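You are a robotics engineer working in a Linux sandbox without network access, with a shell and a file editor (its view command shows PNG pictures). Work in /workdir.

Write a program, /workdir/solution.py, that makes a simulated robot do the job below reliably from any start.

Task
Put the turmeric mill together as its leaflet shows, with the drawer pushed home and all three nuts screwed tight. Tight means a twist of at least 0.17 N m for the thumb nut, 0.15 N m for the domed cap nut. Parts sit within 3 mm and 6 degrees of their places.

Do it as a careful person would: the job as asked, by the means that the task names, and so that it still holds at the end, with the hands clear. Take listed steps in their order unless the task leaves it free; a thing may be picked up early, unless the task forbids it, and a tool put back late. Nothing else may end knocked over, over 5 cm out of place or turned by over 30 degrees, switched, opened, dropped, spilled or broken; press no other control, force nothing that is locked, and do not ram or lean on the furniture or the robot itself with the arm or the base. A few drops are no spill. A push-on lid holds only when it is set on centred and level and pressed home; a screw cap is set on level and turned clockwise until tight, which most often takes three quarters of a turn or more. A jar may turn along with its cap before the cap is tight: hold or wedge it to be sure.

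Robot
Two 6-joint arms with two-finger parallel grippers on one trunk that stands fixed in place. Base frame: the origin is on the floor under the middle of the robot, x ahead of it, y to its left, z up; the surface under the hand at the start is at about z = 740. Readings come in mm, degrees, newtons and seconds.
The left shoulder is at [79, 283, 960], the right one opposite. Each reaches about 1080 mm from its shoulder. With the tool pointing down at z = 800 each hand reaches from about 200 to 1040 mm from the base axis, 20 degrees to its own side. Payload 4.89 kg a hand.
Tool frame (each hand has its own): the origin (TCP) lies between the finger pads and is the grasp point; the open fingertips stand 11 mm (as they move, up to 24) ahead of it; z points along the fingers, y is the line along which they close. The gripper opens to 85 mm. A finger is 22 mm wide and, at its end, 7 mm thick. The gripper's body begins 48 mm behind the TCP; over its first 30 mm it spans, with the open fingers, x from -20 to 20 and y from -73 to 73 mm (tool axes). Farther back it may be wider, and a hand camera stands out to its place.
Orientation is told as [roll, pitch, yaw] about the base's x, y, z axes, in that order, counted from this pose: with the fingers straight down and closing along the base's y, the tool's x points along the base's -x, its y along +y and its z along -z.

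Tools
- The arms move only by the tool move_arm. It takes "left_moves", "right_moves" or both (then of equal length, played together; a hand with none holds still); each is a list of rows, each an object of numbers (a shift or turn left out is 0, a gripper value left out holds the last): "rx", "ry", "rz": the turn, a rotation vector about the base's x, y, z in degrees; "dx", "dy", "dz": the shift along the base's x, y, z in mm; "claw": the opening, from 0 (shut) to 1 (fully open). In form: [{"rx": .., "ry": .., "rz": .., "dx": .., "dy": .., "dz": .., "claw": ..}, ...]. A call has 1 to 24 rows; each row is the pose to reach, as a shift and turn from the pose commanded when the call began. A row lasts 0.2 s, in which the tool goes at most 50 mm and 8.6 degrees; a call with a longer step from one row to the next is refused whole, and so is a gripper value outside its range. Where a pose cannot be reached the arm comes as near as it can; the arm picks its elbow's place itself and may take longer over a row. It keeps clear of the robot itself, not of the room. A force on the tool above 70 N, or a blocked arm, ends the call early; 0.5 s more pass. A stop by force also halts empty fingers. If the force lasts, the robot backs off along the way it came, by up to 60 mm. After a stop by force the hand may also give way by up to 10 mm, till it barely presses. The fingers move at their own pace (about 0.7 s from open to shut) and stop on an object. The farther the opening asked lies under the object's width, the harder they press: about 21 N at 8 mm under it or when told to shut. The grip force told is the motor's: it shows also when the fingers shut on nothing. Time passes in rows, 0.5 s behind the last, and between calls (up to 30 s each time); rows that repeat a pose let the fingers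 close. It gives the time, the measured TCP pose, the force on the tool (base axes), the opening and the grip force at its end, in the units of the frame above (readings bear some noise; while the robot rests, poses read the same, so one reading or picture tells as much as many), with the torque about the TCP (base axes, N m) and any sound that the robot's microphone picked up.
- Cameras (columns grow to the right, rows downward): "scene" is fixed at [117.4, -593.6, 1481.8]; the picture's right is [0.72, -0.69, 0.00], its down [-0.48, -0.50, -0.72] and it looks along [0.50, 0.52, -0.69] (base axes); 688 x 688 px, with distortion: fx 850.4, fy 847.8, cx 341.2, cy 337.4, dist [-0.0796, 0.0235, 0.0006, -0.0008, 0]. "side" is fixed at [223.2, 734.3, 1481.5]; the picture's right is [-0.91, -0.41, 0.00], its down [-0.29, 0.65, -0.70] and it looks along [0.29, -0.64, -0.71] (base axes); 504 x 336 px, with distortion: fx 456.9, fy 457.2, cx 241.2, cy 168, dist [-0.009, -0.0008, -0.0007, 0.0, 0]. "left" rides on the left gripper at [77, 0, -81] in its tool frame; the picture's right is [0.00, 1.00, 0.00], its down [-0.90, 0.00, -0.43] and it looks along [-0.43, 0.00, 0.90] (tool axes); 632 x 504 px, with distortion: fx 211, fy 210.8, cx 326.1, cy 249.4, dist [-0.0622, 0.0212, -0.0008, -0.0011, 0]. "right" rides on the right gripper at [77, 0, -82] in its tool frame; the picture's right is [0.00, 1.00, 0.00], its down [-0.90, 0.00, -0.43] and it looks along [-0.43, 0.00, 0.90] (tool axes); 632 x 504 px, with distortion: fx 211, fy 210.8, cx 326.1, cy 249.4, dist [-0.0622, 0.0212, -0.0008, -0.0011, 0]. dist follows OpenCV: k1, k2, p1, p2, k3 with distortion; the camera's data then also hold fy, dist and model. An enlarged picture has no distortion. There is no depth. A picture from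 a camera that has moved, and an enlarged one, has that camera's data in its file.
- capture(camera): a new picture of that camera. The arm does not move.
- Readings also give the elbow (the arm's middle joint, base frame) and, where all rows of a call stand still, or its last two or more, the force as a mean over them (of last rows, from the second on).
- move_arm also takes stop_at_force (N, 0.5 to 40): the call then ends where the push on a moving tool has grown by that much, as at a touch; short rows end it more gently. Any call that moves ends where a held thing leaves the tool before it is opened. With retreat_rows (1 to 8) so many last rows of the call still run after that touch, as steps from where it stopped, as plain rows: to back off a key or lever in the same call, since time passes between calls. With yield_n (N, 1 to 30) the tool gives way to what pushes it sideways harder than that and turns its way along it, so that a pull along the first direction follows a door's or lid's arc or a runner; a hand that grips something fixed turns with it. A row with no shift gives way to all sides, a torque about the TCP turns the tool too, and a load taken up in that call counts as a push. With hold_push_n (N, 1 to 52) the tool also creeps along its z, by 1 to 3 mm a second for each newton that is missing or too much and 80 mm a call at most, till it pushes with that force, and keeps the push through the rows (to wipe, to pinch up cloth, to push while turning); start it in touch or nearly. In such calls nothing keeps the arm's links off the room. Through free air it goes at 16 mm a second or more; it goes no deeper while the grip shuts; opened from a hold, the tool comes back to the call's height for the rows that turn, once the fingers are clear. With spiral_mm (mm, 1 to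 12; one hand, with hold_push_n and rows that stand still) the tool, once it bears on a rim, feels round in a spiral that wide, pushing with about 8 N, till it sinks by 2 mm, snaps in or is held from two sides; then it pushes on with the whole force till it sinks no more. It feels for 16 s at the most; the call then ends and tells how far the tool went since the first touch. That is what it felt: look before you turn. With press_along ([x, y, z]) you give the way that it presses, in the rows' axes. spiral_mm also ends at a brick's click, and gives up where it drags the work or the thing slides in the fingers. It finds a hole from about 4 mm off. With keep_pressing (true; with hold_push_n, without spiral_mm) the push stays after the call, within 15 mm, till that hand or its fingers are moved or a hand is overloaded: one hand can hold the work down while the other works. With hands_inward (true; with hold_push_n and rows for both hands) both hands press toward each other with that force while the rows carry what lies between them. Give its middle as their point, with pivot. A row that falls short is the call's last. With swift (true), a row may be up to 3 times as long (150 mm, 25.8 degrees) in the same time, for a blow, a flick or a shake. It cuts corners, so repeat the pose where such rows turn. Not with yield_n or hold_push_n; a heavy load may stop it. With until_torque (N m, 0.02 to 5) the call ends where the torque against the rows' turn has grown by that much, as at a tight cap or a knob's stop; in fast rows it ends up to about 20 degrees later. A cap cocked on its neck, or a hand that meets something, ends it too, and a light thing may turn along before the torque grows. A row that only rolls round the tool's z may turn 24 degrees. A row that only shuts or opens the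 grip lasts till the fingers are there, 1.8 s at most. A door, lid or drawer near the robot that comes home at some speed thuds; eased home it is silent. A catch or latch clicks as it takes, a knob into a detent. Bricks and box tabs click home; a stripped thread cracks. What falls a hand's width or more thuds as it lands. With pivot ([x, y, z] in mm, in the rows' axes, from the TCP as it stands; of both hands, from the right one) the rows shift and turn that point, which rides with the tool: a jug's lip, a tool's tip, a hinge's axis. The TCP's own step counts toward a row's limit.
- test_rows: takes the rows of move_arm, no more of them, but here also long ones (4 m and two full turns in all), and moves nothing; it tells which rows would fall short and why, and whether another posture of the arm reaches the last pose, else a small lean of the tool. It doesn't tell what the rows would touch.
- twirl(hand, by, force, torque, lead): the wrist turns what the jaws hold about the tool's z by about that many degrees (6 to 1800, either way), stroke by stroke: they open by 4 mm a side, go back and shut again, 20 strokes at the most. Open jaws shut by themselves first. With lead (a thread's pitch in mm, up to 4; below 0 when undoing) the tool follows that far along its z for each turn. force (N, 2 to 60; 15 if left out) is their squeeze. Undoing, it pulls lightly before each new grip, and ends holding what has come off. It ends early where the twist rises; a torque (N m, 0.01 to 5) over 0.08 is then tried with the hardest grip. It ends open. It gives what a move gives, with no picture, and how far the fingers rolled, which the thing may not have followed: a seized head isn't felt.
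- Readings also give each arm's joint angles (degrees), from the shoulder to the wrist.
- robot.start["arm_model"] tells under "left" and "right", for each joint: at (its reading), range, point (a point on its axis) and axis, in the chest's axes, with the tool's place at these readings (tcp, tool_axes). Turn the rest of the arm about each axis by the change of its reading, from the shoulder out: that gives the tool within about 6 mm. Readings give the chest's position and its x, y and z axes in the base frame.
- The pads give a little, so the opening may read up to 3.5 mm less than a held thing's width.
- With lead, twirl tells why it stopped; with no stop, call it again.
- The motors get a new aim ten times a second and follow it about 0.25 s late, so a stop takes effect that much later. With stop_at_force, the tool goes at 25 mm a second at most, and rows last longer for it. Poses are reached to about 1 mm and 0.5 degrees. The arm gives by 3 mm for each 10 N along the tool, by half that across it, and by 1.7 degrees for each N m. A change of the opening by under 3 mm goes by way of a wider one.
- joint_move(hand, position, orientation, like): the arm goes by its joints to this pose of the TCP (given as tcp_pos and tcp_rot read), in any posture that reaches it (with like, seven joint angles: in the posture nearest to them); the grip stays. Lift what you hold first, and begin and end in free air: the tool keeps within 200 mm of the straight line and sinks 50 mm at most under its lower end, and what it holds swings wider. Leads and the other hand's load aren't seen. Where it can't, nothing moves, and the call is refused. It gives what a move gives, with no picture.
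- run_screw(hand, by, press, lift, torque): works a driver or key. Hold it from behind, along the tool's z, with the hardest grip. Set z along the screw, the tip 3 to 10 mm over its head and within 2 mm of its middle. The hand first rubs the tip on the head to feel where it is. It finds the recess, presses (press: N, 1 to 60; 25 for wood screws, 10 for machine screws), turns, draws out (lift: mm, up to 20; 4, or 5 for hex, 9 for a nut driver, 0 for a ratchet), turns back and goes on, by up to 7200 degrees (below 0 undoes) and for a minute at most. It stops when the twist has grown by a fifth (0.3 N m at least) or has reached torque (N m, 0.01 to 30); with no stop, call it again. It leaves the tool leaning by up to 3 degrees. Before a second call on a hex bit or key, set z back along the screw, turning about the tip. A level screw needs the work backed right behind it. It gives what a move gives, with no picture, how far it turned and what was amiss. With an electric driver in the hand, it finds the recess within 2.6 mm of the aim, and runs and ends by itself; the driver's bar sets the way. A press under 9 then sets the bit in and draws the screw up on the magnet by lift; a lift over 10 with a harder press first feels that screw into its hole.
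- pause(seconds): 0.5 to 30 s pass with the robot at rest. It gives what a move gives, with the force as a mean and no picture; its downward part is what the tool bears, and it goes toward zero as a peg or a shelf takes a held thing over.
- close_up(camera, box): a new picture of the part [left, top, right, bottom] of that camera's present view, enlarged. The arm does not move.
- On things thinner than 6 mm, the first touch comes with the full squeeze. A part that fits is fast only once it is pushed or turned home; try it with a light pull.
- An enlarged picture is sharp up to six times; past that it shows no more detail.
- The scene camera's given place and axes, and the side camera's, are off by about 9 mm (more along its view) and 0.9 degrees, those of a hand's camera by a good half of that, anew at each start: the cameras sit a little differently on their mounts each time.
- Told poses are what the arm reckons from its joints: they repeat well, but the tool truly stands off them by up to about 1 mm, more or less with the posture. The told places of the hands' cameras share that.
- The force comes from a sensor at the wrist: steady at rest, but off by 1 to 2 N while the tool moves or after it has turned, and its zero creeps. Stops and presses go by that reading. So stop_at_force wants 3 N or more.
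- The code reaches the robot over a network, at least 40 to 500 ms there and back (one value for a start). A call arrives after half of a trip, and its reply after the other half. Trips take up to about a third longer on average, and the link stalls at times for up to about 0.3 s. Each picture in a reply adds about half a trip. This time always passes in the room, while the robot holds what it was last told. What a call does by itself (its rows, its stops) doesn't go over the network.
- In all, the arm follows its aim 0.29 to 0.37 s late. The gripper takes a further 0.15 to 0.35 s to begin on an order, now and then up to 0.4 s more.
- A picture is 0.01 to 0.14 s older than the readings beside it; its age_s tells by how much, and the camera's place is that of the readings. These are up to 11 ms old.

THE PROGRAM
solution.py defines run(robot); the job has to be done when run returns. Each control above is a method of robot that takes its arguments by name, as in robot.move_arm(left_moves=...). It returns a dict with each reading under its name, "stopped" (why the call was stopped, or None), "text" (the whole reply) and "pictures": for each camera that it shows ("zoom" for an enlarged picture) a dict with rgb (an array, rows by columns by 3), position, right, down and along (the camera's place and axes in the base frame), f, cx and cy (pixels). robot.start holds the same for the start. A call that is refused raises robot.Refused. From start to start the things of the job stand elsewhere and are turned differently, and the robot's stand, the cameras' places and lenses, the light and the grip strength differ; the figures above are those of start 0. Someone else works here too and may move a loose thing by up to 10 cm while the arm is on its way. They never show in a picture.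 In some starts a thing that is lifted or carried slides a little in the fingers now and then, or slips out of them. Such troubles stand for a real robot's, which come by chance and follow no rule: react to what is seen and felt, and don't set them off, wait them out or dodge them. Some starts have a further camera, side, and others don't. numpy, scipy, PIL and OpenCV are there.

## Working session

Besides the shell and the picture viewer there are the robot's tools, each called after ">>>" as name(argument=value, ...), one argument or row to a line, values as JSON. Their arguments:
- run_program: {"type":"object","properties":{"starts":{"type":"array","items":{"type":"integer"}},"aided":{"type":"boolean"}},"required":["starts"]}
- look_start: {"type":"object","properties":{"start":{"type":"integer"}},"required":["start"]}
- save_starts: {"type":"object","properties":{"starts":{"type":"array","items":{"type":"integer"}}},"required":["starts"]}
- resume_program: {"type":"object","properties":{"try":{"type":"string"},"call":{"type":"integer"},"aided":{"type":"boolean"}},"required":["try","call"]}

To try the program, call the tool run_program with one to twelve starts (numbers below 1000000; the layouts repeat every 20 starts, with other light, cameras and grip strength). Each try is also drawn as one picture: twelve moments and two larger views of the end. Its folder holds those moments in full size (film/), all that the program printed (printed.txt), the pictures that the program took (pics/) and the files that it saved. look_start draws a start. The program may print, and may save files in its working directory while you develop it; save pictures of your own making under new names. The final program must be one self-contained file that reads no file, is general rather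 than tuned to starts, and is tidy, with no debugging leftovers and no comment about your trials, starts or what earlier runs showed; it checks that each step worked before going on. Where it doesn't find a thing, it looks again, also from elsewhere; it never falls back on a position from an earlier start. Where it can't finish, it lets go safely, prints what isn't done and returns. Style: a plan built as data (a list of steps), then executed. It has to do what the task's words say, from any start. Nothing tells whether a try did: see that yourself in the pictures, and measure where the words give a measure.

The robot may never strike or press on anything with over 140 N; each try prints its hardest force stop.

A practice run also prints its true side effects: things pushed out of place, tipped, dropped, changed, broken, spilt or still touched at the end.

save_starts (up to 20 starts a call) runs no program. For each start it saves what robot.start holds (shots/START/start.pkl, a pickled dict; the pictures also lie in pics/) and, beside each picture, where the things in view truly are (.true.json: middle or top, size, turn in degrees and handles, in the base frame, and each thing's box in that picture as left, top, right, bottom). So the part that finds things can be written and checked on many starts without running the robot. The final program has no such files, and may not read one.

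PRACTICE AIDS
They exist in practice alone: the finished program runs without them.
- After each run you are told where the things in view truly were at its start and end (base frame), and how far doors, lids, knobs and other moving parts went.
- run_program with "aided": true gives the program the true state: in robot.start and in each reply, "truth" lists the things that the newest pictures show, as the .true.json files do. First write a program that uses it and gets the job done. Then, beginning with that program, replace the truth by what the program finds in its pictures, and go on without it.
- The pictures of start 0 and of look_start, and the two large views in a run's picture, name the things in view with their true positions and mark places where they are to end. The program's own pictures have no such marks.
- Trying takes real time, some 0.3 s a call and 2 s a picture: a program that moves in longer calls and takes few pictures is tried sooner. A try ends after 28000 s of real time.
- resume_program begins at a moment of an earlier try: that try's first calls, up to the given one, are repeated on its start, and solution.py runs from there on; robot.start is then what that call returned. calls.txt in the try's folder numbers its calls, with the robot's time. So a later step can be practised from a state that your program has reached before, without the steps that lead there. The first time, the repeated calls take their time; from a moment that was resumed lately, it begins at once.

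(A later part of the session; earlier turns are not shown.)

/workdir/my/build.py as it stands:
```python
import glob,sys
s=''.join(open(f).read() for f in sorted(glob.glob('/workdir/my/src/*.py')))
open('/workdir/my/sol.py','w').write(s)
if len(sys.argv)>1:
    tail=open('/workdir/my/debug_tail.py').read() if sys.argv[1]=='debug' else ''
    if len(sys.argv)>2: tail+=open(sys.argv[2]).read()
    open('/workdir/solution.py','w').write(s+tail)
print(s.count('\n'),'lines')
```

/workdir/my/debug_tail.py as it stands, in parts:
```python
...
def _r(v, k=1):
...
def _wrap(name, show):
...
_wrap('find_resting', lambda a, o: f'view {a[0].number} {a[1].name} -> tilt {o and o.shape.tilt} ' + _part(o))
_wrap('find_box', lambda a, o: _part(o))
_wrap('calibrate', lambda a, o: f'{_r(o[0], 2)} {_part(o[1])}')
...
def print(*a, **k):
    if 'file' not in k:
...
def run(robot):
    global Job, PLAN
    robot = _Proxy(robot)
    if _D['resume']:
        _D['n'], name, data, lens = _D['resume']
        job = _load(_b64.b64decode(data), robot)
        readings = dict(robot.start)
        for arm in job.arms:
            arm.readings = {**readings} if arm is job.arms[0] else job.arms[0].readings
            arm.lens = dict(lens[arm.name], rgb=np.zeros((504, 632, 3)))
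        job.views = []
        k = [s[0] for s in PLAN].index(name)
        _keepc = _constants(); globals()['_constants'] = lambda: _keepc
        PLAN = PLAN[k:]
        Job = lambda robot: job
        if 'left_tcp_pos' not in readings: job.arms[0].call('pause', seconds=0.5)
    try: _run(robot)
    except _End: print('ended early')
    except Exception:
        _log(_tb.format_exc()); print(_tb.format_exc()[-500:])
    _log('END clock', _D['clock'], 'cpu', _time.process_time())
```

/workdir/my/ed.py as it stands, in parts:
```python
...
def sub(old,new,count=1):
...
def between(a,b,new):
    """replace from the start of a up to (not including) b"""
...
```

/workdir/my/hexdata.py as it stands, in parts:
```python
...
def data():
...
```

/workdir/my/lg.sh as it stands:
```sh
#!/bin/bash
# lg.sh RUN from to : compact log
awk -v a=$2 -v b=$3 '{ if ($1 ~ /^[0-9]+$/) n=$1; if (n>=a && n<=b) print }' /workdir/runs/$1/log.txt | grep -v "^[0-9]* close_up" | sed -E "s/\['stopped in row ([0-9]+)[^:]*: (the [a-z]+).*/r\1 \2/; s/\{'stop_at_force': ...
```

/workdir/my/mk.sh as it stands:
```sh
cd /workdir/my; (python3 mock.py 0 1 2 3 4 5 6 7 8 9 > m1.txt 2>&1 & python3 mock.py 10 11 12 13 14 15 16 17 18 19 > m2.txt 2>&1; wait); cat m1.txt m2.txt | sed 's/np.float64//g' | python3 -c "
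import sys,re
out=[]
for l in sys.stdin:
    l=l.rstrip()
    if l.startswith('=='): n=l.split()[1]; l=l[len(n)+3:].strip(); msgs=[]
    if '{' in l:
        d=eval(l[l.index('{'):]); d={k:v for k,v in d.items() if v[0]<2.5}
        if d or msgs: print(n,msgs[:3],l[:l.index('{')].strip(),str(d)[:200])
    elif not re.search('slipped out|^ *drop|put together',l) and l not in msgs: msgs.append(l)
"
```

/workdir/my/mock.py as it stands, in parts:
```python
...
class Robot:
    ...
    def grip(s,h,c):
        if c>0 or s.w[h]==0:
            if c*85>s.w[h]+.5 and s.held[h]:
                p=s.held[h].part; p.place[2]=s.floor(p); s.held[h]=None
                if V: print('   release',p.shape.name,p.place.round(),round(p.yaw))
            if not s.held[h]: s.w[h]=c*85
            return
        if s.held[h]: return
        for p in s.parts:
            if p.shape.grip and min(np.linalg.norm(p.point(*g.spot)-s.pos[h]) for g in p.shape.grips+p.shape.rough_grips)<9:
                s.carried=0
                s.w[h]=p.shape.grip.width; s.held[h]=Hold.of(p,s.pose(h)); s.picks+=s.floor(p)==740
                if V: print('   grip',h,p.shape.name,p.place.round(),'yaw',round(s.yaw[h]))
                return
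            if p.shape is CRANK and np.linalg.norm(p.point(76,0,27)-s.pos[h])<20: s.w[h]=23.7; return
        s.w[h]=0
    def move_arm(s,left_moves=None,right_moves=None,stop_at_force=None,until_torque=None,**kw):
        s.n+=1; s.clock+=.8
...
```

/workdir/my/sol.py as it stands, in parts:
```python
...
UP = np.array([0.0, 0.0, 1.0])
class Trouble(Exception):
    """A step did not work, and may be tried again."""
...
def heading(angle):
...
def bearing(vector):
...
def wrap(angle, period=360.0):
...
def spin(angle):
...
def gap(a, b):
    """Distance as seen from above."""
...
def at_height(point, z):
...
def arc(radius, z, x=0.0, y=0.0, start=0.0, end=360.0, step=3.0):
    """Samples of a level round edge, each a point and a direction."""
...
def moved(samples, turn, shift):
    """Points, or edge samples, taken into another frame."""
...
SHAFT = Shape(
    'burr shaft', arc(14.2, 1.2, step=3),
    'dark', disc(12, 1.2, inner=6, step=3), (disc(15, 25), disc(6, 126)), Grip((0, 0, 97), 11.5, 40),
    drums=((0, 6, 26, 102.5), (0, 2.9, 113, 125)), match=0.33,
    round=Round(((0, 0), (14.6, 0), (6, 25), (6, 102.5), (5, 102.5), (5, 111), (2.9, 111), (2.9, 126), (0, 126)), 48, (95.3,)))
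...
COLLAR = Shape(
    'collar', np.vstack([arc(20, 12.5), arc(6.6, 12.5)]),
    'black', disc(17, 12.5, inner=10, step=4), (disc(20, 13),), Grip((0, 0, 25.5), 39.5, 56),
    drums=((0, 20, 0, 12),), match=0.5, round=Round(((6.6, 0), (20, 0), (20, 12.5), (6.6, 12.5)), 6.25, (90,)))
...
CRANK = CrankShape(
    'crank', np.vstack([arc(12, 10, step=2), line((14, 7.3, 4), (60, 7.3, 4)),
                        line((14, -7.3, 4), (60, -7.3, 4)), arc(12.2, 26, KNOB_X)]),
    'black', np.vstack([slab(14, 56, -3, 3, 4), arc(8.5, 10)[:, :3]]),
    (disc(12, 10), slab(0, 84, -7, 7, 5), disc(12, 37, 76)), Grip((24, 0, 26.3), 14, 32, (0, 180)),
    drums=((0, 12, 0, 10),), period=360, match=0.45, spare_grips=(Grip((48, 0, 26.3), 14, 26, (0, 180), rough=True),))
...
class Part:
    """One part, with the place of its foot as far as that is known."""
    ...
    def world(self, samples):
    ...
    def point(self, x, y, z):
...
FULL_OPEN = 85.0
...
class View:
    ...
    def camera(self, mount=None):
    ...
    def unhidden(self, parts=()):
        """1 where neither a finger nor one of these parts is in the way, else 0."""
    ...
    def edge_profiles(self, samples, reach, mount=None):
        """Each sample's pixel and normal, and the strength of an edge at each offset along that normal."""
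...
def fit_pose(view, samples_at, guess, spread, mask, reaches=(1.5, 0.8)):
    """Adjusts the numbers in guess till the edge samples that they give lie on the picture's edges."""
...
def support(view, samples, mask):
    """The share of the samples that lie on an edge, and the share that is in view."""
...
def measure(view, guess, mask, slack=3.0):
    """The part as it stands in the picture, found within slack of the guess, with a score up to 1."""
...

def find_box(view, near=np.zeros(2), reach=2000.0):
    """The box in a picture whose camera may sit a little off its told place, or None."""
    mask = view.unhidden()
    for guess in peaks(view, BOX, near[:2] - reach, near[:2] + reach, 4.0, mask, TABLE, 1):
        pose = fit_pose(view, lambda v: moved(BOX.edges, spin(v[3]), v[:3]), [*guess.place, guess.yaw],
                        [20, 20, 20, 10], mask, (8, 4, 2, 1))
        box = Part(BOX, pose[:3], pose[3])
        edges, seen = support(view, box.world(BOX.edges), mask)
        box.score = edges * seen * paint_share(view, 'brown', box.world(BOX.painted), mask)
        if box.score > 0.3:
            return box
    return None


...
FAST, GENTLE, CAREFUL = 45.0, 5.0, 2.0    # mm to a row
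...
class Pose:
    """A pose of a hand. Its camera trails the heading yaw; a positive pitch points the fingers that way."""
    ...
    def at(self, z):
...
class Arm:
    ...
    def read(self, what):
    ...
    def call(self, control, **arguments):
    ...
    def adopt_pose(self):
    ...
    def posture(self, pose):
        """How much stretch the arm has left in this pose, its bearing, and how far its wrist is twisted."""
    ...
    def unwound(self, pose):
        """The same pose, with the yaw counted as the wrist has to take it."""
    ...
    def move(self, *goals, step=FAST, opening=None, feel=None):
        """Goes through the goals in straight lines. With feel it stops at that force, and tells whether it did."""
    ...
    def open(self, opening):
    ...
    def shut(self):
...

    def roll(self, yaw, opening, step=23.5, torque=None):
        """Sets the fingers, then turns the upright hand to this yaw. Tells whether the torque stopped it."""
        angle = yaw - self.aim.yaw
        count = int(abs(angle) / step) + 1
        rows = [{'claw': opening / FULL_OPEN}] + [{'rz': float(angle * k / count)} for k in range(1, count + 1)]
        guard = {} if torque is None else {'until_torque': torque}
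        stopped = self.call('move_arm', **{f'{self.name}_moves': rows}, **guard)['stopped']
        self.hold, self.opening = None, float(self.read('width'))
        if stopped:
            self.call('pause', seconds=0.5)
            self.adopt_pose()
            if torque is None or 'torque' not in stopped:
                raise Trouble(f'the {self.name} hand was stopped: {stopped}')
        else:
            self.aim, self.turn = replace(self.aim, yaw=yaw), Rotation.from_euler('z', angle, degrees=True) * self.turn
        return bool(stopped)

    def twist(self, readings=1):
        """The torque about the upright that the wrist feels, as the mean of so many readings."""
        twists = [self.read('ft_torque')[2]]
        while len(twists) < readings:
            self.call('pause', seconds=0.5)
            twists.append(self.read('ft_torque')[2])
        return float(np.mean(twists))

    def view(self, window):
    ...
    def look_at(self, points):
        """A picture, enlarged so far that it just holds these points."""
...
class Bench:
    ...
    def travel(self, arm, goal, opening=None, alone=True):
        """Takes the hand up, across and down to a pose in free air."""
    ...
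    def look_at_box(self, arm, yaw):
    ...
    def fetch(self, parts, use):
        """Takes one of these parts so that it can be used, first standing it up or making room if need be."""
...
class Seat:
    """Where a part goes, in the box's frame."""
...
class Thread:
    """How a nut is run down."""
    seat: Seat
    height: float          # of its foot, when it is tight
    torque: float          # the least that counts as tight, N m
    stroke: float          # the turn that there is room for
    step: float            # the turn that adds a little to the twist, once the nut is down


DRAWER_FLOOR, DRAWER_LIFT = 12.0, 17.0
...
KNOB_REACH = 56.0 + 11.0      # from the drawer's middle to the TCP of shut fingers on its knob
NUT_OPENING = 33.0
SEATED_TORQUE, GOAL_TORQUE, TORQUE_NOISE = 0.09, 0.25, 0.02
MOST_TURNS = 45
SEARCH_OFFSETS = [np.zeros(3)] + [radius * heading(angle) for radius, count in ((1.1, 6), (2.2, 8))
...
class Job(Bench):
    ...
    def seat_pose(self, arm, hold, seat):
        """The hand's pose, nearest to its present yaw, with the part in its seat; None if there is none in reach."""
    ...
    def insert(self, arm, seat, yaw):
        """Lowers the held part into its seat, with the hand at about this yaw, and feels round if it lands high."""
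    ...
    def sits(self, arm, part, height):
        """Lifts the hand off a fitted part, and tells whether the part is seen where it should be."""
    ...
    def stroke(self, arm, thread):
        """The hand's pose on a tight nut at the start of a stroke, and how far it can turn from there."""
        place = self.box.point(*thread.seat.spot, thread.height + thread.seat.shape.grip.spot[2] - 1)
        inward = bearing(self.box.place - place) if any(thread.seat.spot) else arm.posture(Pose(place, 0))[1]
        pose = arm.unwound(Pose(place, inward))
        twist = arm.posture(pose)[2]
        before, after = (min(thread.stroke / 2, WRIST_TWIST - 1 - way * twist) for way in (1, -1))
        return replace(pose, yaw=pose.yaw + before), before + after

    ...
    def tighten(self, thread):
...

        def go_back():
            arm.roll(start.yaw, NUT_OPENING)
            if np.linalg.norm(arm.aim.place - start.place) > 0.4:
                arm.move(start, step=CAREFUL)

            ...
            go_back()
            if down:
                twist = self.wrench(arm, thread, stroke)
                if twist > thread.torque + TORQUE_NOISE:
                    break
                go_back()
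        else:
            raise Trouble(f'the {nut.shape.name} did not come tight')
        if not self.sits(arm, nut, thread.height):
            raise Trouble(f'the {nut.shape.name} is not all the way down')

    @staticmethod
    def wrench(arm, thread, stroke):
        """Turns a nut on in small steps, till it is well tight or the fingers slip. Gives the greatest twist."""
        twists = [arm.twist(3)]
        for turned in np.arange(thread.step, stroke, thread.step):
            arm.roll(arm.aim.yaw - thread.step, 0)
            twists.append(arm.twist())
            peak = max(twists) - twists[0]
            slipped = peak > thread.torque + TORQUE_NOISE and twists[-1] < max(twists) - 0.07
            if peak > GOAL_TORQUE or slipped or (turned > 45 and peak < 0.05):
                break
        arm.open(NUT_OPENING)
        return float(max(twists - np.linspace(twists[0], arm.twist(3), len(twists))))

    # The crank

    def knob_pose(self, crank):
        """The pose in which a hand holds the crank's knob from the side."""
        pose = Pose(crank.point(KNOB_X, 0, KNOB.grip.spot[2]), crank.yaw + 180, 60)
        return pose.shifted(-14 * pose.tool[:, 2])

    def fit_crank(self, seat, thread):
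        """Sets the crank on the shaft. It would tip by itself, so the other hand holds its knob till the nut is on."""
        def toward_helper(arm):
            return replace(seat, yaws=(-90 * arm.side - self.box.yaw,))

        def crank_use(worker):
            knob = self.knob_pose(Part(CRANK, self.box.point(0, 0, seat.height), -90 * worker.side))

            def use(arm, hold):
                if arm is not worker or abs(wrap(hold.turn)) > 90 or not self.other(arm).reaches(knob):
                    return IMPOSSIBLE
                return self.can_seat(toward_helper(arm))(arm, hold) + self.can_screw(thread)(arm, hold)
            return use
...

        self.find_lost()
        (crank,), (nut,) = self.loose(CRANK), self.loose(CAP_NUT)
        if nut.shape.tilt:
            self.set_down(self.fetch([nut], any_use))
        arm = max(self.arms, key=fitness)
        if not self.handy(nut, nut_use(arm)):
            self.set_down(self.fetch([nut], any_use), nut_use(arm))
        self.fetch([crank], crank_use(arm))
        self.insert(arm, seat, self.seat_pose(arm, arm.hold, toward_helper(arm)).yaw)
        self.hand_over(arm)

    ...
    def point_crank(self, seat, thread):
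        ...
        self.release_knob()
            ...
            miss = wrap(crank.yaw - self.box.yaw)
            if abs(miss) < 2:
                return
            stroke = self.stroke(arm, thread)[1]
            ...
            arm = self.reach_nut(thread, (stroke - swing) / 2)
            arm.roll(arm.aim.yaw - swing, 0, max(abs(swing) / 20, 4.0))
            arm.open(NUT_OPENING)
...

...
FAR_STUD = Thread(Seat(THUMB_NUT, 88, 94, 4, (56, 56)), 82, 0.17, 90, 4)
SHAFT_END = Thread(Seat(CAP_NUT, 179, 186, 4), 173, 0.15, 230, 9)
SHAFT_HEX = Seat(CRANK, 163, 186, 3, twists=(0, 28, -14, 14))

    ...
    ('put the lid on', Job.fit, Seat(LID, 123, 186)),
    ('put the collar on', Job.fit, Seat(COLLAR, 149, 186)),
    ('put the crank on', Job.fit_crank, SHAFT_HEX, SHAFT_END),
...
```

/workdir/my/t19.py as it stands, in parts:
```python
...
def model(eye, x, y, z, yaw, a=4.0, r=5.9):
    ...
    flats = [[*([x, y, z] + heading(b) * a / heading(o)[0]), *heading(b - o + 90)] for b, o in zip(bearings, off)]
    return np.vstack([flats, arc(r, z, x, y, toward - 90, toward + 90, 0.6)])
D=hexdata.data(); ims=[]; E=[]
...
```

View /workdir/my/a.jpg

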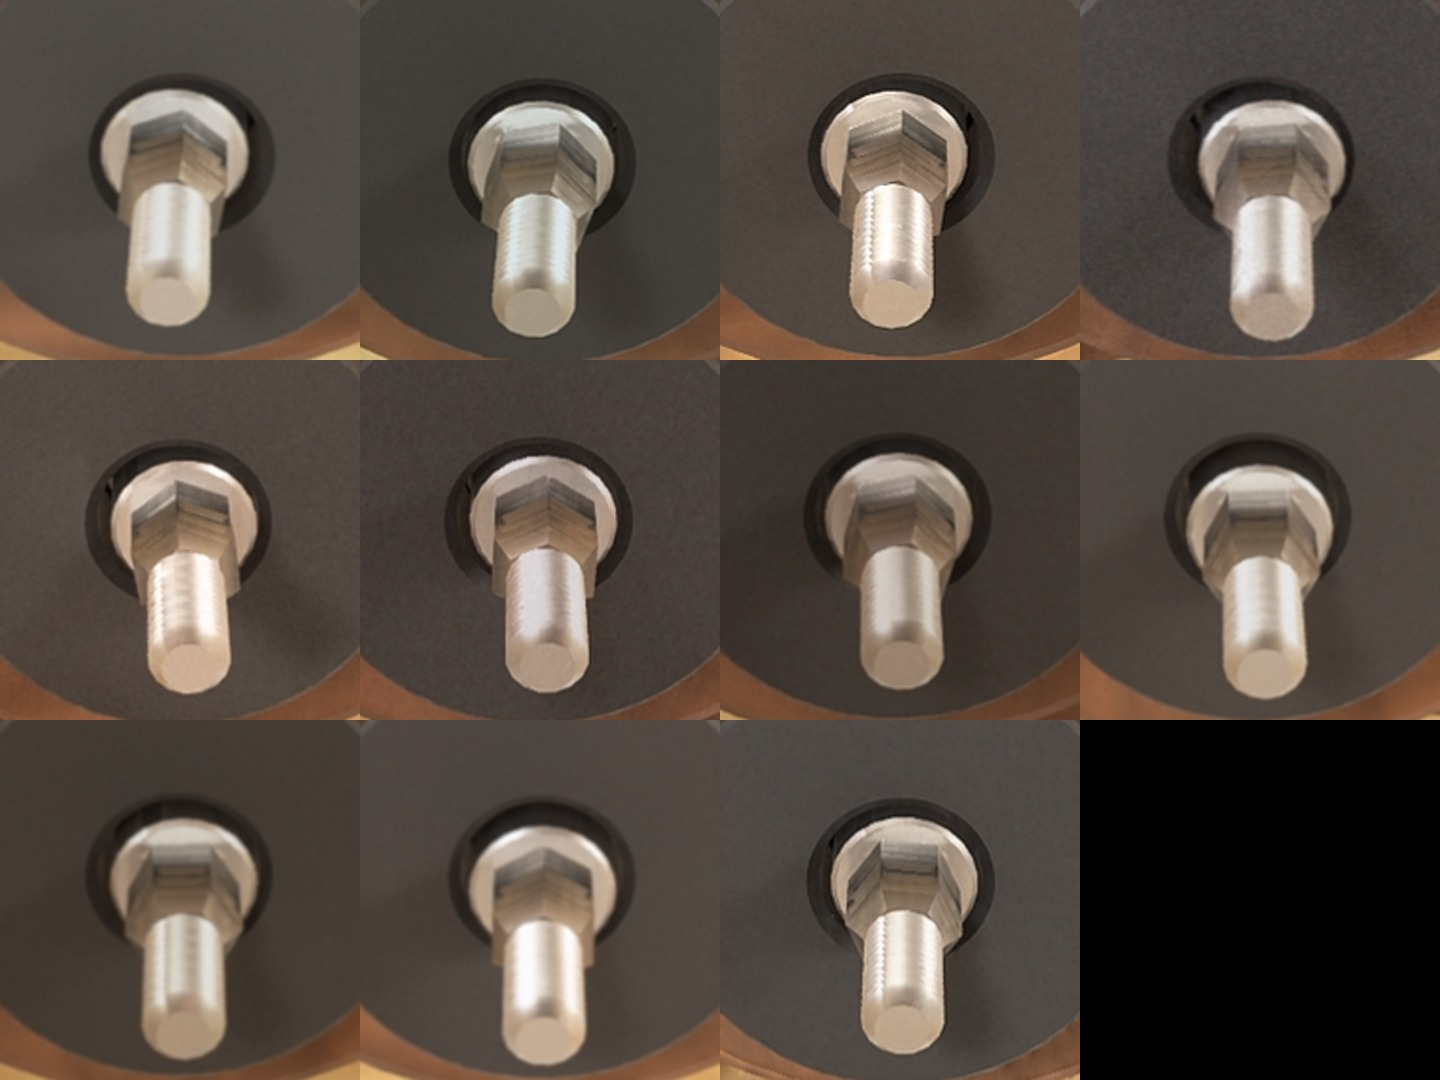

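```bash
cd /workdir/my; sed -i 's/toward + 90, 0.6)/toward + 90, r\/10)/' t19.py; python3 t19.py 2>&1 | tail -5
```

```text
171 r6.02 a3.75 e0.7 s0.12 | 1710 r6.03 a3.72 e-0.8 s0.12 | 1711 r5.97 a3.83 e0.7 s0.15 | 1713 r5.98 a3.82 e0.7 s0.09 | 1717 r5.97 a3.78 e1.6 s0.10 | 173 r5.97 a3.74 e0.6 s0.12 | 174 r5.98 a3.82 e0.4 s0.12 | 175 r5.99 a3.78 e0.2 s0.14 | 177 r6.00 a3.80 e-0.7 s0.11 | 1920 r6.02 a3.84 e0.7 s0.08 | 1922 r6.00 a3.82 e2.5 s0.08 | 1925 r6.03 a3.71 e1.8 s0.06 | 1926 r5.99 a3.76 e-0.7 s0.13 | 1927 r5.97 a3.78 e1.5 s0.14 | 1928 r6.01 a3.82 e1.0 s0.10 | 1932 r5.99 a3.80 e1.3 s0.12 | 1934 r6.01 a3.77 e-0.4 s0.12 | 1935 r5.99 a3.83 e0.4 s0.12 | 1936 r5.99 a3.80 e1.7 s0.08 | 1938 r5.98 a3.79 e1.0 s0.10 | 1939 r5.97 a3.76 e-0.1 s0.11 | 2022 r5.99 a3.81 e3.6 s0.08 | 2040 r6.01 a3.79 e0.8 s0.08 | 2041 r5.99 a3.81 e-0.6 s0.10 | 2042 r6.02 a3.79 e0.6 s0.07 | 2043 r6.01 a3.70 e-0.2 s0.08 | 2044 r5.99 a3.76 e2.0 s0.09 | 2045 r6.02 a3.69 e0.2 s0.10 | 2046 r5.98 a3.72 e0.0 s0.11 | 2047 r6.00 a3.74 e0.9 s0.11 | 2048 r5.97 a3.84 e1.2 s0.10 | 2049 r6.01 a3.70 e-0.9 s0.09 | 2050 r5.99 a3.76 e-1.4 s0.10 | 0.6108067966115934 1.0438958377654455
```

```bash
cd /workdir/my; bash lg.sh 021_start45 393 411 150 | grep -v '^ ' | cut -d' ' -f1,4,6-14; grep -m2 -h 'torque' ../runs/020_start45/calls.txt | cut -c1-300; grep -h -m1 'STOP.*torque' ../runs/020_start45/log.txt | cut -c150-500
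```

```text
393 roll<_probe<traced [641.9,108.2,939.7] [0.0,-0.2,-82.4] F [2.3,-0.5,1.8] T [-0.02,0.47,0.22] w 23.6 41.3
394 roll<_probe<traced [641.2,108.2,937.2] [0.2,-0.4,147.7] F [-0.2,-0.1,0.4] T [0.05,-0.03,0.01] w 33.2 0.0
395 move<_probe<traced [641.6,108.0,940.4] [0.2,-0.4,147.5] F [-0.9,0.6,-0.5] T [-0.04,-0.1,0.0] w 33.2 0.1
396 shut<_probe<traced [641.6,108.0,940.4] [0.2,-0.4,147.5] F [-0.8,0.7,-0.3] T [-0.04,-0.1,0.0] w 23.6 41.5
397 move<_probe<traced [641.7,108.2,940.4] [0.2,-0.3,147.6] F [-0.9,0.2,7.2] T [-0.08,0.03,0.01] w 23.6 41.3
398 roll<_probe<traced [641.9,108.3,940.2] [0.0,-0.2,101.8] F [-0.7,-0.7,7.3] T [-0.05,0.09,0.04] w 23.6 41.2
399 roll<_probe<traced [642.1,108.3,940.1] [0.0,-0.2,55.5] F [-0.5,-1.7,7.0] T [0.06,0.16,0.08] w 23.6 41.7
400 roll<_probe<traced [641.9,108.1,939.9] [0.0,-0.4,9.8] F [2.3,-0.8,6.4] T [0.04,0.33,0.11] w 23.6 41.6
401 roll<_probe<traced [642.2,108.3,939.8] [0.0,-0.3,-36.3] F [1.2,-0.9,5.7] T [-0.03,0.4,0.18] w 23.6 42.0
402 roll<_probe<traced [642.1,108.2,939.7] [0.0,-0.3,-82.1] F [2.2,-1.4,5.9] T [0.03,0.58,0.25] w 23.6 41.9
403 roll<_probe<traced [641.8,107.8,935.8] [-0.1,-0.2,147.5] F [0.0,-0.1,0.4] T [0.05,0.0,0.01] w 33.2 0.0
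404 move<_probe<traced [641.2,107.9,939.8] [-0.1,-0.2,147.4] F [0.1,0.1,-0.1] T [0.02,0.01,0.02] w 33.2 0.1
405 shut<_probe<traced [641.2,107.9,940.0] [-0.1,-0.2,147.4] F [0.0,0.4,0.3] T [-0.01,-0.02,0.0] w 23.1 42.2
406 move<_probe<traced [641.4,108.2,939.9] [-0.1,-0.2,147.3] F [-1.5,-1.2,11.5] T [-0.02,0.06,-0.04] w 23.1 42.0
407 roll<_probe<traced [641.7,108.8,939.6] [0.0,-0.1,101.7] F [-1.2,-1.2,10.5] T [0.02,-0.05,0.05] w 23.1 41.7
408 roll<_probe<traced [641.8,108.7,939.5] [-0.2,-0.3,55.6] F [0.4,-1.2,9.0] T [-0.02,0.29,0.08] w 22.8 42.0
409 roll<_probe<traced [641.9,108.3,939.3] [0.0,-0.5,9.6] F [1.9,-0.4,8.3] T [-0.01,0.28,0.11] w 22.8 41.9
410 roll<_probe<traced [642.0,108.0,939.3] [0.2,-0.4,-36.4] F [2.1,-0.9,7.4] T [0.09,0.24,0.18] w 22.8 42.0
411 roll<_probe<traced [641.7,107.9,939.2] [0.1,-0.4,-82.1] F [2.2,-1.1,7.5] T [-0.03,0.62,0.22] w 22.8 42.1
!!! early
END cpu
2] w 23.1 41.7 STOP ['stopped in row 4 (right hand): the torque grew by the amount asked; the commanded pose is now the measured one']
```

```bash
cd /workdir/my; cp -r src src_run020; python3 - <<'E'
from ed import *
between("    def roll(self, yaw","    def twist(self",'''    def roll(self, goal, opening, step=23.5, torque=None):
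        """Sets the fingers, shifts the upright hand to the goal and turns it. Tells whether the torque stopped it."""
        angle, way = goal.yaw - self.aim.yaw, goal.place - self.aim.place
        count, shift = int(abs(angle) / step) + 1, dict(zip(('dx', 'dy', 'dz'), map(float, way)))
        rows = [{'claw': opening / FULL_OPEN}] + [shift] * 2 * bool(np.linalg.norm(way) > 1)
        rows += [dict(shift, rz=float(angle * k / count)) for k in range(1, count + 1)]
        guard = {} if torque is None else {'until_torque': torque}
        stopped = self.call('move_arm', **{f'{self.name}_moves': rows}, **guard)['stopped']
        self.hold, self.opening = None, float(self.read('width'))
        if stopped:
            self.call('pause', seconds=0.5)
            self.adopt_pose()
            if torque is None or 'torque' not in stopped:
                raise Trouble(f'the {self.name} hand was stopped: {stopped}')
        else:
            self.aim = replace(self.aim, place=goal.place, yaw=goal.yaw)
            self.turn = Rotation.from_euler('z', angle, degrees=True) * self.turn
        return bool(stopped)

''')
sub('''    step: float            # the turn that adds a little to the twist, once the nut is down
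''','''    step: float            # the turn that adds a little to the twist, once the nut is down
    press: float = 0.0     # how far the hand bears down in a stroke, which keeps a loose shaft from turning along
''')
sub("MOST_TURNS = 45","MOST_TURNS = 20")
sub('''        place = self.box.point(*thread.seat.spot, thread.height + thread.seat.shape.grip.spot[2] - 1)
''','''        place = self.box.point(*thread.seat.spot, thread.height + thread.seat.shape.grip.spot[2] - 1 + thread.press / 2)
''')
between('''
        def go_back():''','''        if not self.sits(arm, nut, thread.height):''','''        end = Pose(start.place - thread.press * UP, start.yaw - stroke)
        arm.roll(end.at(arm.aim.place[2] - thread.press), 0 if arm.hold else NUT_OPENING)
        arm.open(NUT_OPENING)
        drift = arm.twist(3)    # the sensor's zero drifts as the wrist turns
        arm.roll(start, NUT_OPENING)
        drift -= arm.twist(3)
        for _ in range(int(MOST_TURNS * 360 / stroke)):
            down = arm.roll(end, 0, torque=SEATED_TORQUE + max(drift, 0))
            if abs(arm.opening - nut.shape.grip.width) > 2.5:
                raise Trouble(f'the {nut.shape.name} is not between the fingers')
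            arm.roll(start, NUT_OPENING)
            if down:
                if self.wrench(arm, thread, end, drift) > thread.torque + TORQUE_NOISE:
                    break
                arm.roll(start, NUT_OPENING)
        else:
            raise Trouble(f'the {nut.shape.name} did not come tight')
''')
between("    def wrench(arm, thread, stroke):","    # The crank",'''    def wrench(arm, thread, end, drift):
        """Turns a nut on in small steps, till it is well tight or the fingers slip. Gives the greatest twist."""
        start, zero, twists = arm.aim, arm.twist(3), [0.0]
        for turned in np.arange(thread.step, start.yaw - end.yaw, thread.step):
            arm.roll(replace(end, yaw=start.yaw - turned), 0)
            zero += drift * thread.step / (start.yaw - end.yaw)
            twists.append(arm.twist() - zero)
            slipped = max(twists) > max(thread.torque + TORQUE_NOISE, twists[-1] + 0.07)
            if max(twists) > GOAL_TORQUE or slipped or (turned > 45 and max(twists) < 0.05):
                break
        arm.open(NUT_OPENING)
        return float(max(twists - np.linspace(0, arm.twist(3) - zero, len(twists))))

''')
sub('''    def fit_crank(self, seat, thread):
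        """Sets the crank on the shaft. It would tip by itself, so the other hand holds its knob till the nut is on."""
        def toward_helper(arm):
            return replace(seat, yaws=(-90 * arm.side - self.box.yaw,))
''','''    def turn_shaft(self, arm):
        """Turns the shaft by its top till its hexagon about suits a crank that points to a side. Gives the angle left."""
        for _ in range(5):
            collar = Part(COLLAR, at_height(self.box.place, arm.table + COLLAR_FOOT))
            pose = arm.unwound(Pose(collar.place + 80 * UP, arm.posture(Pose(collar.place, 0))[1]))
            self.travel(arm, pose, NUT_OPENING)
            hexagon = find_hexagon(arm.look_at(collar.world(COLLAR.solid)), collar)
            if hexagon is None:
                self.look_at_box(arm, pose.yaw)
                continue
            miss = wrap(hexagon.yaw - 90, 60)
            if abs(miss) < 8:
                return miss
            pose = replace(pose, place=hexagon.place + 37 * UP)
            if arm.move(pose, step=GENTLE, feel=5) or not 3 < arm.shut() < 8:
                raise Trouble('the fingers did not get round the top of the shaft')
            arm.roll(replace(pose, yaw=pose.yaw - miss), 0, 8)
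            arm.open(NUT_OPENING)
        raise Trouble('the shaft is not turned to suit the crank')

    def fit_crank(self, seat, thread):
        """Sets the crank on the shaft. It would tip by itself, so the other hand holds its knob till the nut is on."""
        def toward_helper(arm, miss=0.0):
            return replace(seat, yaws=(miss - 90 * arm.side - self.box.yaw,))
''')
sub('''        self.fetch([crank], crank_use(arm))
        self.insert(arm, seat, self.seat_pose(arm, arm.hold, toward_helper(arm)).yaw)
''','''        miss = self.turn_shaft(arm)
        self.fetch([crank], crank_use(arm))
        self.insert(arm, seat, self.seat_pose(arm, arm.hold, toward_helper(arm, miss)).yaw)
''')
sub("arm.roll(arm.aim.yaw - swing, 0, max(abs(swing) / 20, 4.0))","arm.roll(replace(arm.aim, yaw=arm.aim.yaw - swing), 0, max(abs(swing) / 20, 4.0))")
sub("if abs(miss) < 2:\n","if abs(miss) < 1.5:\n")
sub("NUT_OPENING = 33.0\n","COLLAR_FOOT = 149.0\nNUT_OPENING = 33.0\n")
sub("Seat(COLLAR, 149, 186)","Seat(COLLAR, COLLAR_FOOT, 186)")
sub("173, 0.15, 230, 9)","173, 0.15, 216, 9, press=4)")
sub("Seat(CRANK, 163, 186, 3, twists=(0, 28, -14, 14))","Seat(CRANK, 163, 186, 3)")
sub('''def find_box(view, near''','''def find_hexagon(view, collar):
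    """The foot and yaw of the shaft's hexagon, from its near flats and the shoulder that shows in the collar, or None."""
    def rim(values):
        return arc(6, z, *values[:2], toward - 90, toward + 90, 0.6)

    def flats(values):
        bearings = toward + np.arange(-75, 76, 5.0)
        return np.array([[*(at_height(values, z) + heading(way) * 3.78 / heading(off)[0]), *heading(way - off + 90)]
                         for way, off in zip(bearings, wrap(bearings - values[2] - 30, 60))])

    mask = view.unhidden()
    collar = measure(view, collar, mask)
    toward, z = bearing(view.camera()[0] - collar.place), collar.place[2] + 14
    middle = fit_pose(view, rim, collar.place[:2], 2, mask, (1.2, 0.8, 0.4))
    fits = [fit_pose(view, lambda v: np.vstack([flats(v), rim(v)]), [*middle, yaw], [1, 1, 60], mask, (0.5, 0.3, 0.3))
            for yaw in range(0, 60, 15)]
    best = max(fits, key=lambda values: view.edge_profiles(flats(values), 1)[3][:, 2].mean())
    if collar.clarity > 0.4 and support(view, flats(best), mask)[0] > 0.5:
        return Part(SHAFT, at_height(best, z), best[2])
    return None


def find_box(view, near''')
E
python3 build.py; cat > t19.py <<'E'
from sol import *; import sol,rd,hexdata,sys,time
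E=[]; rng=np.random.default_rng(0); s0=sol.support; S=[]
def sup(*a):
    r=s0(*a); S.append(r[0]); return r
sol.support=sup
for run,n,p,yt in hexdata.data():
    v=rd.view(run,n); t=time.time(); h=find_hexagon(v,Part(COLLAR,p+rng.uniform(-1.5,1.5,3)*[1,1,.4])); E.append(wrap(h.yaw-yt,60) if h else 99); print(f'{E[-1]:.1f}/{S[-2]:.2f}/{S[-1]:.2f}',end=' ')
print(np.mean(E),np.std(E),time.time()-t)
E
python3 t19.py; cat mock_extra.py
```

```text
1972 lines
99.0/0.83/0.36 -0.2/0.85/0.54 0.5/0.87/0.68 99.0/0.89/0.28 99.0/0.90/0.33 99.0/0.89/0.31 99.0/0.90/0.33 99.0/0.94/0.49 99.0/0.86/0.47 99.0/0.83/0.18 99.0/0.88/0.21 99.0/0.87/0.14 99.0/0.90/0.39 99.0/0.86/0.48 99.0/0.91/0.39 99.0/0.93/0.45 -0.6/0.93/0.56 99.0/0.88/0.34 99.0/0.93/0.32 99.0/0.91/0.26 99.0/0.87/0.27 99.0/0.87/0.23 99.0/0.84/0.39 99.0/0.89/0.17 99.0/0.83/0.19 99.0/0.87/0.49 99.0/0.88/0.18 99.0/0.86/0.38 99.0/0.87/0.29 99.0/0.82/0.46 99.0/0.93/0.17 99.0/0.89/0.31 99.0/0.88/0.36 89.9931082762705 28.482629346333628 0.49819231033325195
import os
if os.environ.get('G'):
    _bg=Bench.best_grasp
    def bg(s,p,u,**k):
        g=_bg(s,p,u,**k); print('    best_grasp',p.shape.name,p.shape.tilt,p.place.round(),s.box.local(p.place).round(),round(p.yaw-s.box.yaw),k,g and (g.arm.name,g.turn,g.grip.pitch,g.grip.rough,round(g.room,1))); return g
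    Bench.best_grasp=bg
sol.peaks=lambda v,sh,*a:iter([copy([p for p in R.parts if p.shape.name==sh.name][0])])
if os.environ.get('C'):
    _ma=Robot.move_arm
    def ma(s,**k):
        r=_ma(s,**k); a,b=map(int,os.environ['C'].split(','))
        if a<=s.n<=b:
            h='left' if 'left_moves' in k else 'right'; p=s.pose(h)
            print('   call',s.n,h,'<'.join(f.name for f in traceback.extract_stack()[-3:-8:-1]),s.box.local(p.place).round(),round(p.yaw-s.box.yaw),round(p.pitch),s.w[h])
        return r
    Robot.move_arm=ma
```

```bash
cd /workdir/my; python3 - <<'E'
from ed import *
sub("support(view, flats(best), mask)[0] > 0.5","support(view, rim(best), mask)[0] > 0.6")
E
python3 build.py; python3 t19.py; echo "sol.find_hexagon=lambda v,c:Part(SHAFT,R.box.point(0,0,163),R.__dict__.setdefault('hex',[70,96]).pop(0) if R.__dict__.get('hex',1) else 84)" >> mock_extra.py; python3 mock.py 0 5 | cut -c1-300
```

```text
1972 lines
0.8/0.83/1.00 -0.2/0.85/1.00 0.5/0.87/1.00 0.8/0.89/1.00 1.5/0.90/1.00 0.7/0.89/1.00 0.9/0.90/1.00 0.1/0.94/1.00 0.3/0.86/1.00 1.0/0.83/1.00 2.4/0.88/1.00 0.9/0.87/1.00 -0.7/0.90/1.00 1.4/0.86/1.00 0.5/0.91/1.00 1.4/0.93/1.00 -0.6/0.93/1.00 -0.0/0.88/1.00 0.9/0.93/1.00 1.0/0.91/1.00 -0.1/0.87/1.00 4.1/0.87/1.00 0.8/0.84/1.00 -0.5/0.89/1.00 0.5/0.83/1.00 -0.0/0.87/1.00 1.7/0.88/1.00 0.2/0.86/1.00 0.0/0.87/1.00 0.3/0.82/1.00 -0.2/0.93/1.00 -1.0/0.89/1.00 -1.3/0.88/1.00 0.5490666994749894 1.0025555035749087 0.5822925567626953
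== 0 Could not put the crank on: the fingers did not get round the top of the shaft.
The mill is put together.
   clock 704 calls 374 picks 11 cpu 9 {'screw the firs|hand-hopper': (3.5, 160), 'screw the seco|hand-hopper': (3.5, 235), 'put the crank |hand-collar': (3.5, 297)}
== 5 Could not put the crank on: the fingers did not get round the top of the shaft.
The mill is put together.
   clock 729 calls 374 picks 11 cpu 6 {'set the ring b|hand-box': (3.8, 62), 'screw the firs|hand-hopper': (3.5, 159), 'screw the seco|hand-hopper': (3.5, 234)}
```

```bash
cd /workdir/my; cat > t20.py <<'E'
from sol import *; import sol,rd,hexdata,sys,time
D=[(rd.view(run,n),p,yt) for run,n,p,yt in hexdata.data()]
H=[find_hexagon(v,Part(COLLAR,p)) for v,p,yt in D]
for cut,span,userim in ((30,75,1),(30,75,0),(22,75,0),(22,75,1),(18,75,0),(22,88,0),(22,60,0),(18,88,0)):
    E=[]
    for (v,p,yt),h in zip(D,H):
        toward=bearing(v.camera()[0]-h.place); z=h.place[2]
        B=toward+np.arange(-span,span+1,3.); off=wrap(B-h.yaw-30,60); k=abs(off)<=cut
        S=np.array([[*(heading(b)*3.78/heading(o)[0]),*heading(b-o+90)] for b,o in zip(B[k],off[k])])
        f=lambda q:np.vstack([moved(S,spin(q[2]),at_height(q,z))]+[arc(6,z,*q[:2],toward-90,toward+90,.6)]*userim)
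        q=fit_pose(v,f,[*h.place[:2],0],[.5,.5,60],v.unhidden(),(.3,.3)); E.append(wrap(h.yaw+q[2]-yt,60))
    print(cut,span,userim,np.mean(E).round(2),np.std(E).round(2),np.abs(E).max().round(1))
E
python3 t20.py; python3 - <<'E'
s=open('/workdir/my/mock.py').read()
s=s.replace("        s.w[h]=0\n    def move_arm","        s.w[h]=5.8*(gap(s.box.place,s.pos[h])<3 and abs(s.pos[h][2]-940)<3)\n    def move_arm")
open('/workdir/my/mock.py','w').write(s)
E
```

```text
30 75 1 0.47 1.02 4.2
30 75 0 0.14 0.91 3.7
22 75 0 0.4 1.0 4.2
22 75 1 0.83 1.28 4.2
18 75 0 0.51 1.06 4.0
22 88 0 0.42 0.89 2.9
22 60 0 0.26 0.77 3.4
18 88 0 0.48 1.0 3.5
```

```bash
cd /workdir/my; bash mk.sh; python3 - <<'E'
s=open('/workdir/my/debug_tail.py').read()
s=s.replace("_wrap('find_box',","_wrap('find_hexagon', lambda a, o: f\"{o and (_r(o.place), round(o.yaw % 60, 1))} true {_D['truth'].get('burr shaft', [{'yaw': 0}])[0]['yaw'] % 60}\")\n_wrap('find_box',")
open('/workdir/my/debug_tail.py','w').write(s)
E
python3 mkresume.py 020_start48 'put the crank'
```

```text
1972 lines
try 020_start48 call 304
```

>>> resume_program(
  try="020_start48",
  call=304,
  aided=true,
)

```text
start 48: the program ran to its end; ended at 1270 s after 175 calls; force stops 0; side effects: none; picture: runs/022_start48/film.png
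truly, at the start (base frame, mm): mill box middle [654.0, 14.0, 787.0], turned -90.0 degrees; mill drawer middle [463.0, 13.0, 761.0], turned -66.0 degrees; ring burr middle [661.0, 195.0, 755.0], turned -168.0 degrees; burr shaft middle [788.0, 94.0, 803.0], turned -95.0 degrees; mill hopper middle [653.0, -159.0, 766.0], turned -90.0 degrees; hopper lid middle [778.0, 376.0, 753.0], turned 42.0 degrees; grind collar middle [584.0, 366.0, 746.0], turned 114.0 degrees; mill crank middle [798.0, -31.0, 758.0], turned 110.0 degrees; thumb nut middle [787.0, -148.0, 748.0], turned 49.0 degrees; thumb nut middle [517.0, -123.0, 748.0], turned 85.0 degrees; domed cap nut middle [523.0, -200.0, 750.0], turned -7.0 degrees; day turntable middle [690.0, -375.0, 767.0], turned -90.0 degrees; bearing ring middle [825.0, -465.0, 746.0], turned -90.0 degrees; carousel foot middle [690.0, -590.0, 815.0], turned -90.0 degrees; column sleeve middle [822.0, -542.0, 764.0], turned -90.0 degrees
truly, at the end (base frame, mm): mill box middle [654.0, 14.0, 787.0], turned -90.0 degrees; mill drawer middle [622.0, 14.0, 773.0], turned -90.0 degrees; ring burr middle [654.0, 14.0, 815.0], turned -167.0 degrees; burr shaft middle [654.0, 14.0, 863.0], turned 86.0 degrees; mill hopper middle [654.0, 14.0, 844.0], turned -90.0 degrees; hopper lid middle [654.0, 14.0, 876.0], turned 35.0 degrees; grind collar middle [654.0, 13.0, 896.0], turned 114.0 degrees; mill crank middle [654.0, -25.0, 922.0], turned -91.0 degrees; thumb nut middle [597.0, 69.0, 830.0], turned 63.0 degrees; thumb nut middle [710.0, -42.0, 830.0], turned -100.0 degrees; domed cap nut middle [654.0, 14.0, 924.0], turned -144.0 degrees; mill leaflet middle [961.0, -2.0, 873.0], turned -96.0 degrees
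313 Could not put the crank on: the crank has slipped out of the fingers.
332 Could not put the crank on: the crank has slipped out of the fingers.
385 Could not screw the cap nut tight: the cap nut has slipped out of the fingers.
479 Traceback (most recent call last):
  File "solution.py", line 2116, in run
    try: _run(robot)
         ~~~~^^^^^^^
  File "solution.py", line 1970, in run
    attempt(job, 'take the hands clear', Job.clear_hands)
                                         ^^^^^^^^^^^^^^^
AttributeError: 'function' object has no attribute 'clear_hands'
```

```bash
cd /workdir/my; sed -i 's/        Job = lambda robot: job/        Job = lambda robot: job; Job.clear_hands = _Job.clear_hands/' debug_tail.py; grep -E 'find_hexagon|^###|!!!' ../runs/022_start48/log.txt | cut -c1-100; grep -A1 'turn_shaft' ../runs/022_start48/log.txt | grep -E 'roll|shut| T ' | cut -c1-150 | head; python3 strokes.py c 022_start48; python3 strokes.py w 022_start48; grep -E 'roll<tighten.*until' ../runs/022_start48/log.txt | sed -E 's/.*float64\(([0-9.]{4}).*F (\[[^]]*\]) T (\[[^]]*\]).*/\1 \2 \3/' | tr '\n' ';'
```

```text
### put the crank on @call 304 clock 0 cpu 1
    find_hexagon ([654.3, 14.0, 902.7], np.float64(25.1)) true 25.0
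!!! 313 Could not put the crank on: the crank has slipped out of the fingers.
    find_hexagon ([654.3, 13.5, 902.7], np.float64(25.1)) true 25.0
!!! 332 Could not put the crank on: the crank has slipped out of the fingers.
    find_hexagon ([653.9, 13.9, 902.7], np.float64(25.1)) true 25.0
### screw the cap nut tight @call 379 clock 994.3 cpu 22
!!! 385 Could not screw the cap nut tight: the cap nut has slipped out of the fingers.
### point the crank as the leaflet shows @call 439 clock 1177.3 cpu 25
!!! 479 Traceback (most recent call last):
306 779.5 r move<travel<turn_shaft<fit_crank 13  [653.8, 14.8, 968.3] [-0.2, -0.1, 25.6] F [-1.3, -0.3, -2.5] T [0.05, -0.19, 0.11] w 32.7 0.1  
320 816.2 r move<travel<turn_shaft<fit_crank 4  [826.7, -15.3, 966.0] [0.1, 0.0, -45.1] F [-2.3, -1.0, -4.1] T [0.16, -0.31, 0.13] w 85.2 0.1  
321 819.7 r move<travel<turn_shaft<fit_crank 11  [654.7, 13.6, 968.5] [-0.1, 0.0, 25.5] F [-0.6, -0.4, -1.6] T [0.07, -0.09, 0.07] w 32.7 0.1  
340 880.9 r move<travel<turn_shaft<fit_crank 4  [819.1, -115.2, 966.6] [-0.2, 0.0, 0.2] F [-2.0, -1.2, -2.5] T [0.18, -0.28, 0.09] w 85.2 0.0  
341 883.3 r move<travel<turn_shaft<fit_crank 6  [654.2, 13.6, 968.3] [0.0, 0.0, 25.7] F [-0.7, -1.1, -2.1] T [0.17, -0.1, 0.06] w 32.7 0.0  
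== 022_start48
180/-160
179/19 178/18 178/18 178/17 178/16 177/16 177/15 177/15 177/14 177/13 176/13 177/13 177/13 w177/13 w177/13 w177/13
P176/13 P176/13 P176/13 P176/13 P177/13
== 022_start48

  427 g36 ut0.29 5: 1 (0) 1 (1) 24 18 1 (0) 9 (1) 8 (1)

409 1069.8 r roll<tighten<fasten_crank<traced 13 {'until_torque': 0.29000000000000004} [653.9, 13.5, 940.8] [0.4, 0.4, -82.1] F [-2.2, 0.0, 0.2] T [0.06, -0.46, 0.22] w 22.8 35.8  ;411 1079.7 r roll<tighten<fasten_crank<traced 13 {'until_torque': 0.29000000000000004} [653.9, 13.7, 940.7] [0.5, 0.4, -82.0] F [-2.3, -0.7, 0.5] T [0.21, -0.3, 0.22] w 22.8 35.8  ;413 1089.4 r roll<tighten<fasten_crank<traced 13 {'until_torque': 0.29000000000000004} [654.1, 13.7, 940.8] [0.3, 0.0, -82.0] F [-4.2, -1.6, 1.3] T [0.16, -0.4, 0.22] w 22.8 35.8  ;415 1099.1 r roll<tighten<fasten_crank<traced 13 {'until_torque': 0.29000000000000004} [653.8, 13.8, 941.2] [0.3, 0.1, -82.1] F [-2.9, -1.6, 1.0] T [0.12, -0.25, 0.23] w 22.8 35.7  ;417 1108.8 r roll<tighten<fasten_crank<traced 13 {'until_torque': 0.29000000000000004} [653.8, 13.4, 940.8] [0.2, 0.1, -82.2] F [-2.4, -0.8, 0.5] T [0.24, -0.34, 0.21] w 22.8 36.1  ;419 1118.8 r roll<tighten<fasten_crank<traced 13 {'until_torque': 0.29000000000000004} [654.0, 13.4, 941.1] [0.2, 0.0, -82.0] F [-4.7, -2.1, 0.8] T [0.2, -0.45, 0.23] w 22.8 36.0  ;421 1128.9 r roll<tighten<fasten_crank<traced 13 {'until_torque': 0.29000000000000004} [653.8, 13.4, 941.2] [0.2, 0.1, -82.2] F [-2.6, -0.5, 0.3] T [0.17, -0.28, 0.17] w 22.8 36.0  ;423 1138.5 r roll<tighten<fasten_crank<traced 13 {'until_torque': 0.29000000000000004} [653.7, 13.4, 941.2] [0.4, 0.2, -81.9] F [-2.4, -0.9, 1.1] T [0.21, -0.32, 0.24] w 22.8 35.5  ;425 1148.4 r roll<tighten<fasten_crank<traced 13 {'until_torque': 0.29000000000000004} [653.9, 13.7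, 941.4] [0.2, -0.1, -82.0] F [-4.3, -2.3, 3.1] T [0.15, -0.3, 0.25] w 22.8 35.7  ;427 1156.8 r roll<tighten<fasten_crank<traced 13 {'until_torque': 0.29000000000000004} [653.4, 13.6, 940.8] [0.1, 0.2, 29.5] F [-1.2, -2.1, -1.8] T [0.16, -0.18, 0.05] w 23.1 36.3 STOP ['stopped in row 9 (right hand): the torque grew by the amount asked; the commanded pose is now the measured one'];
```

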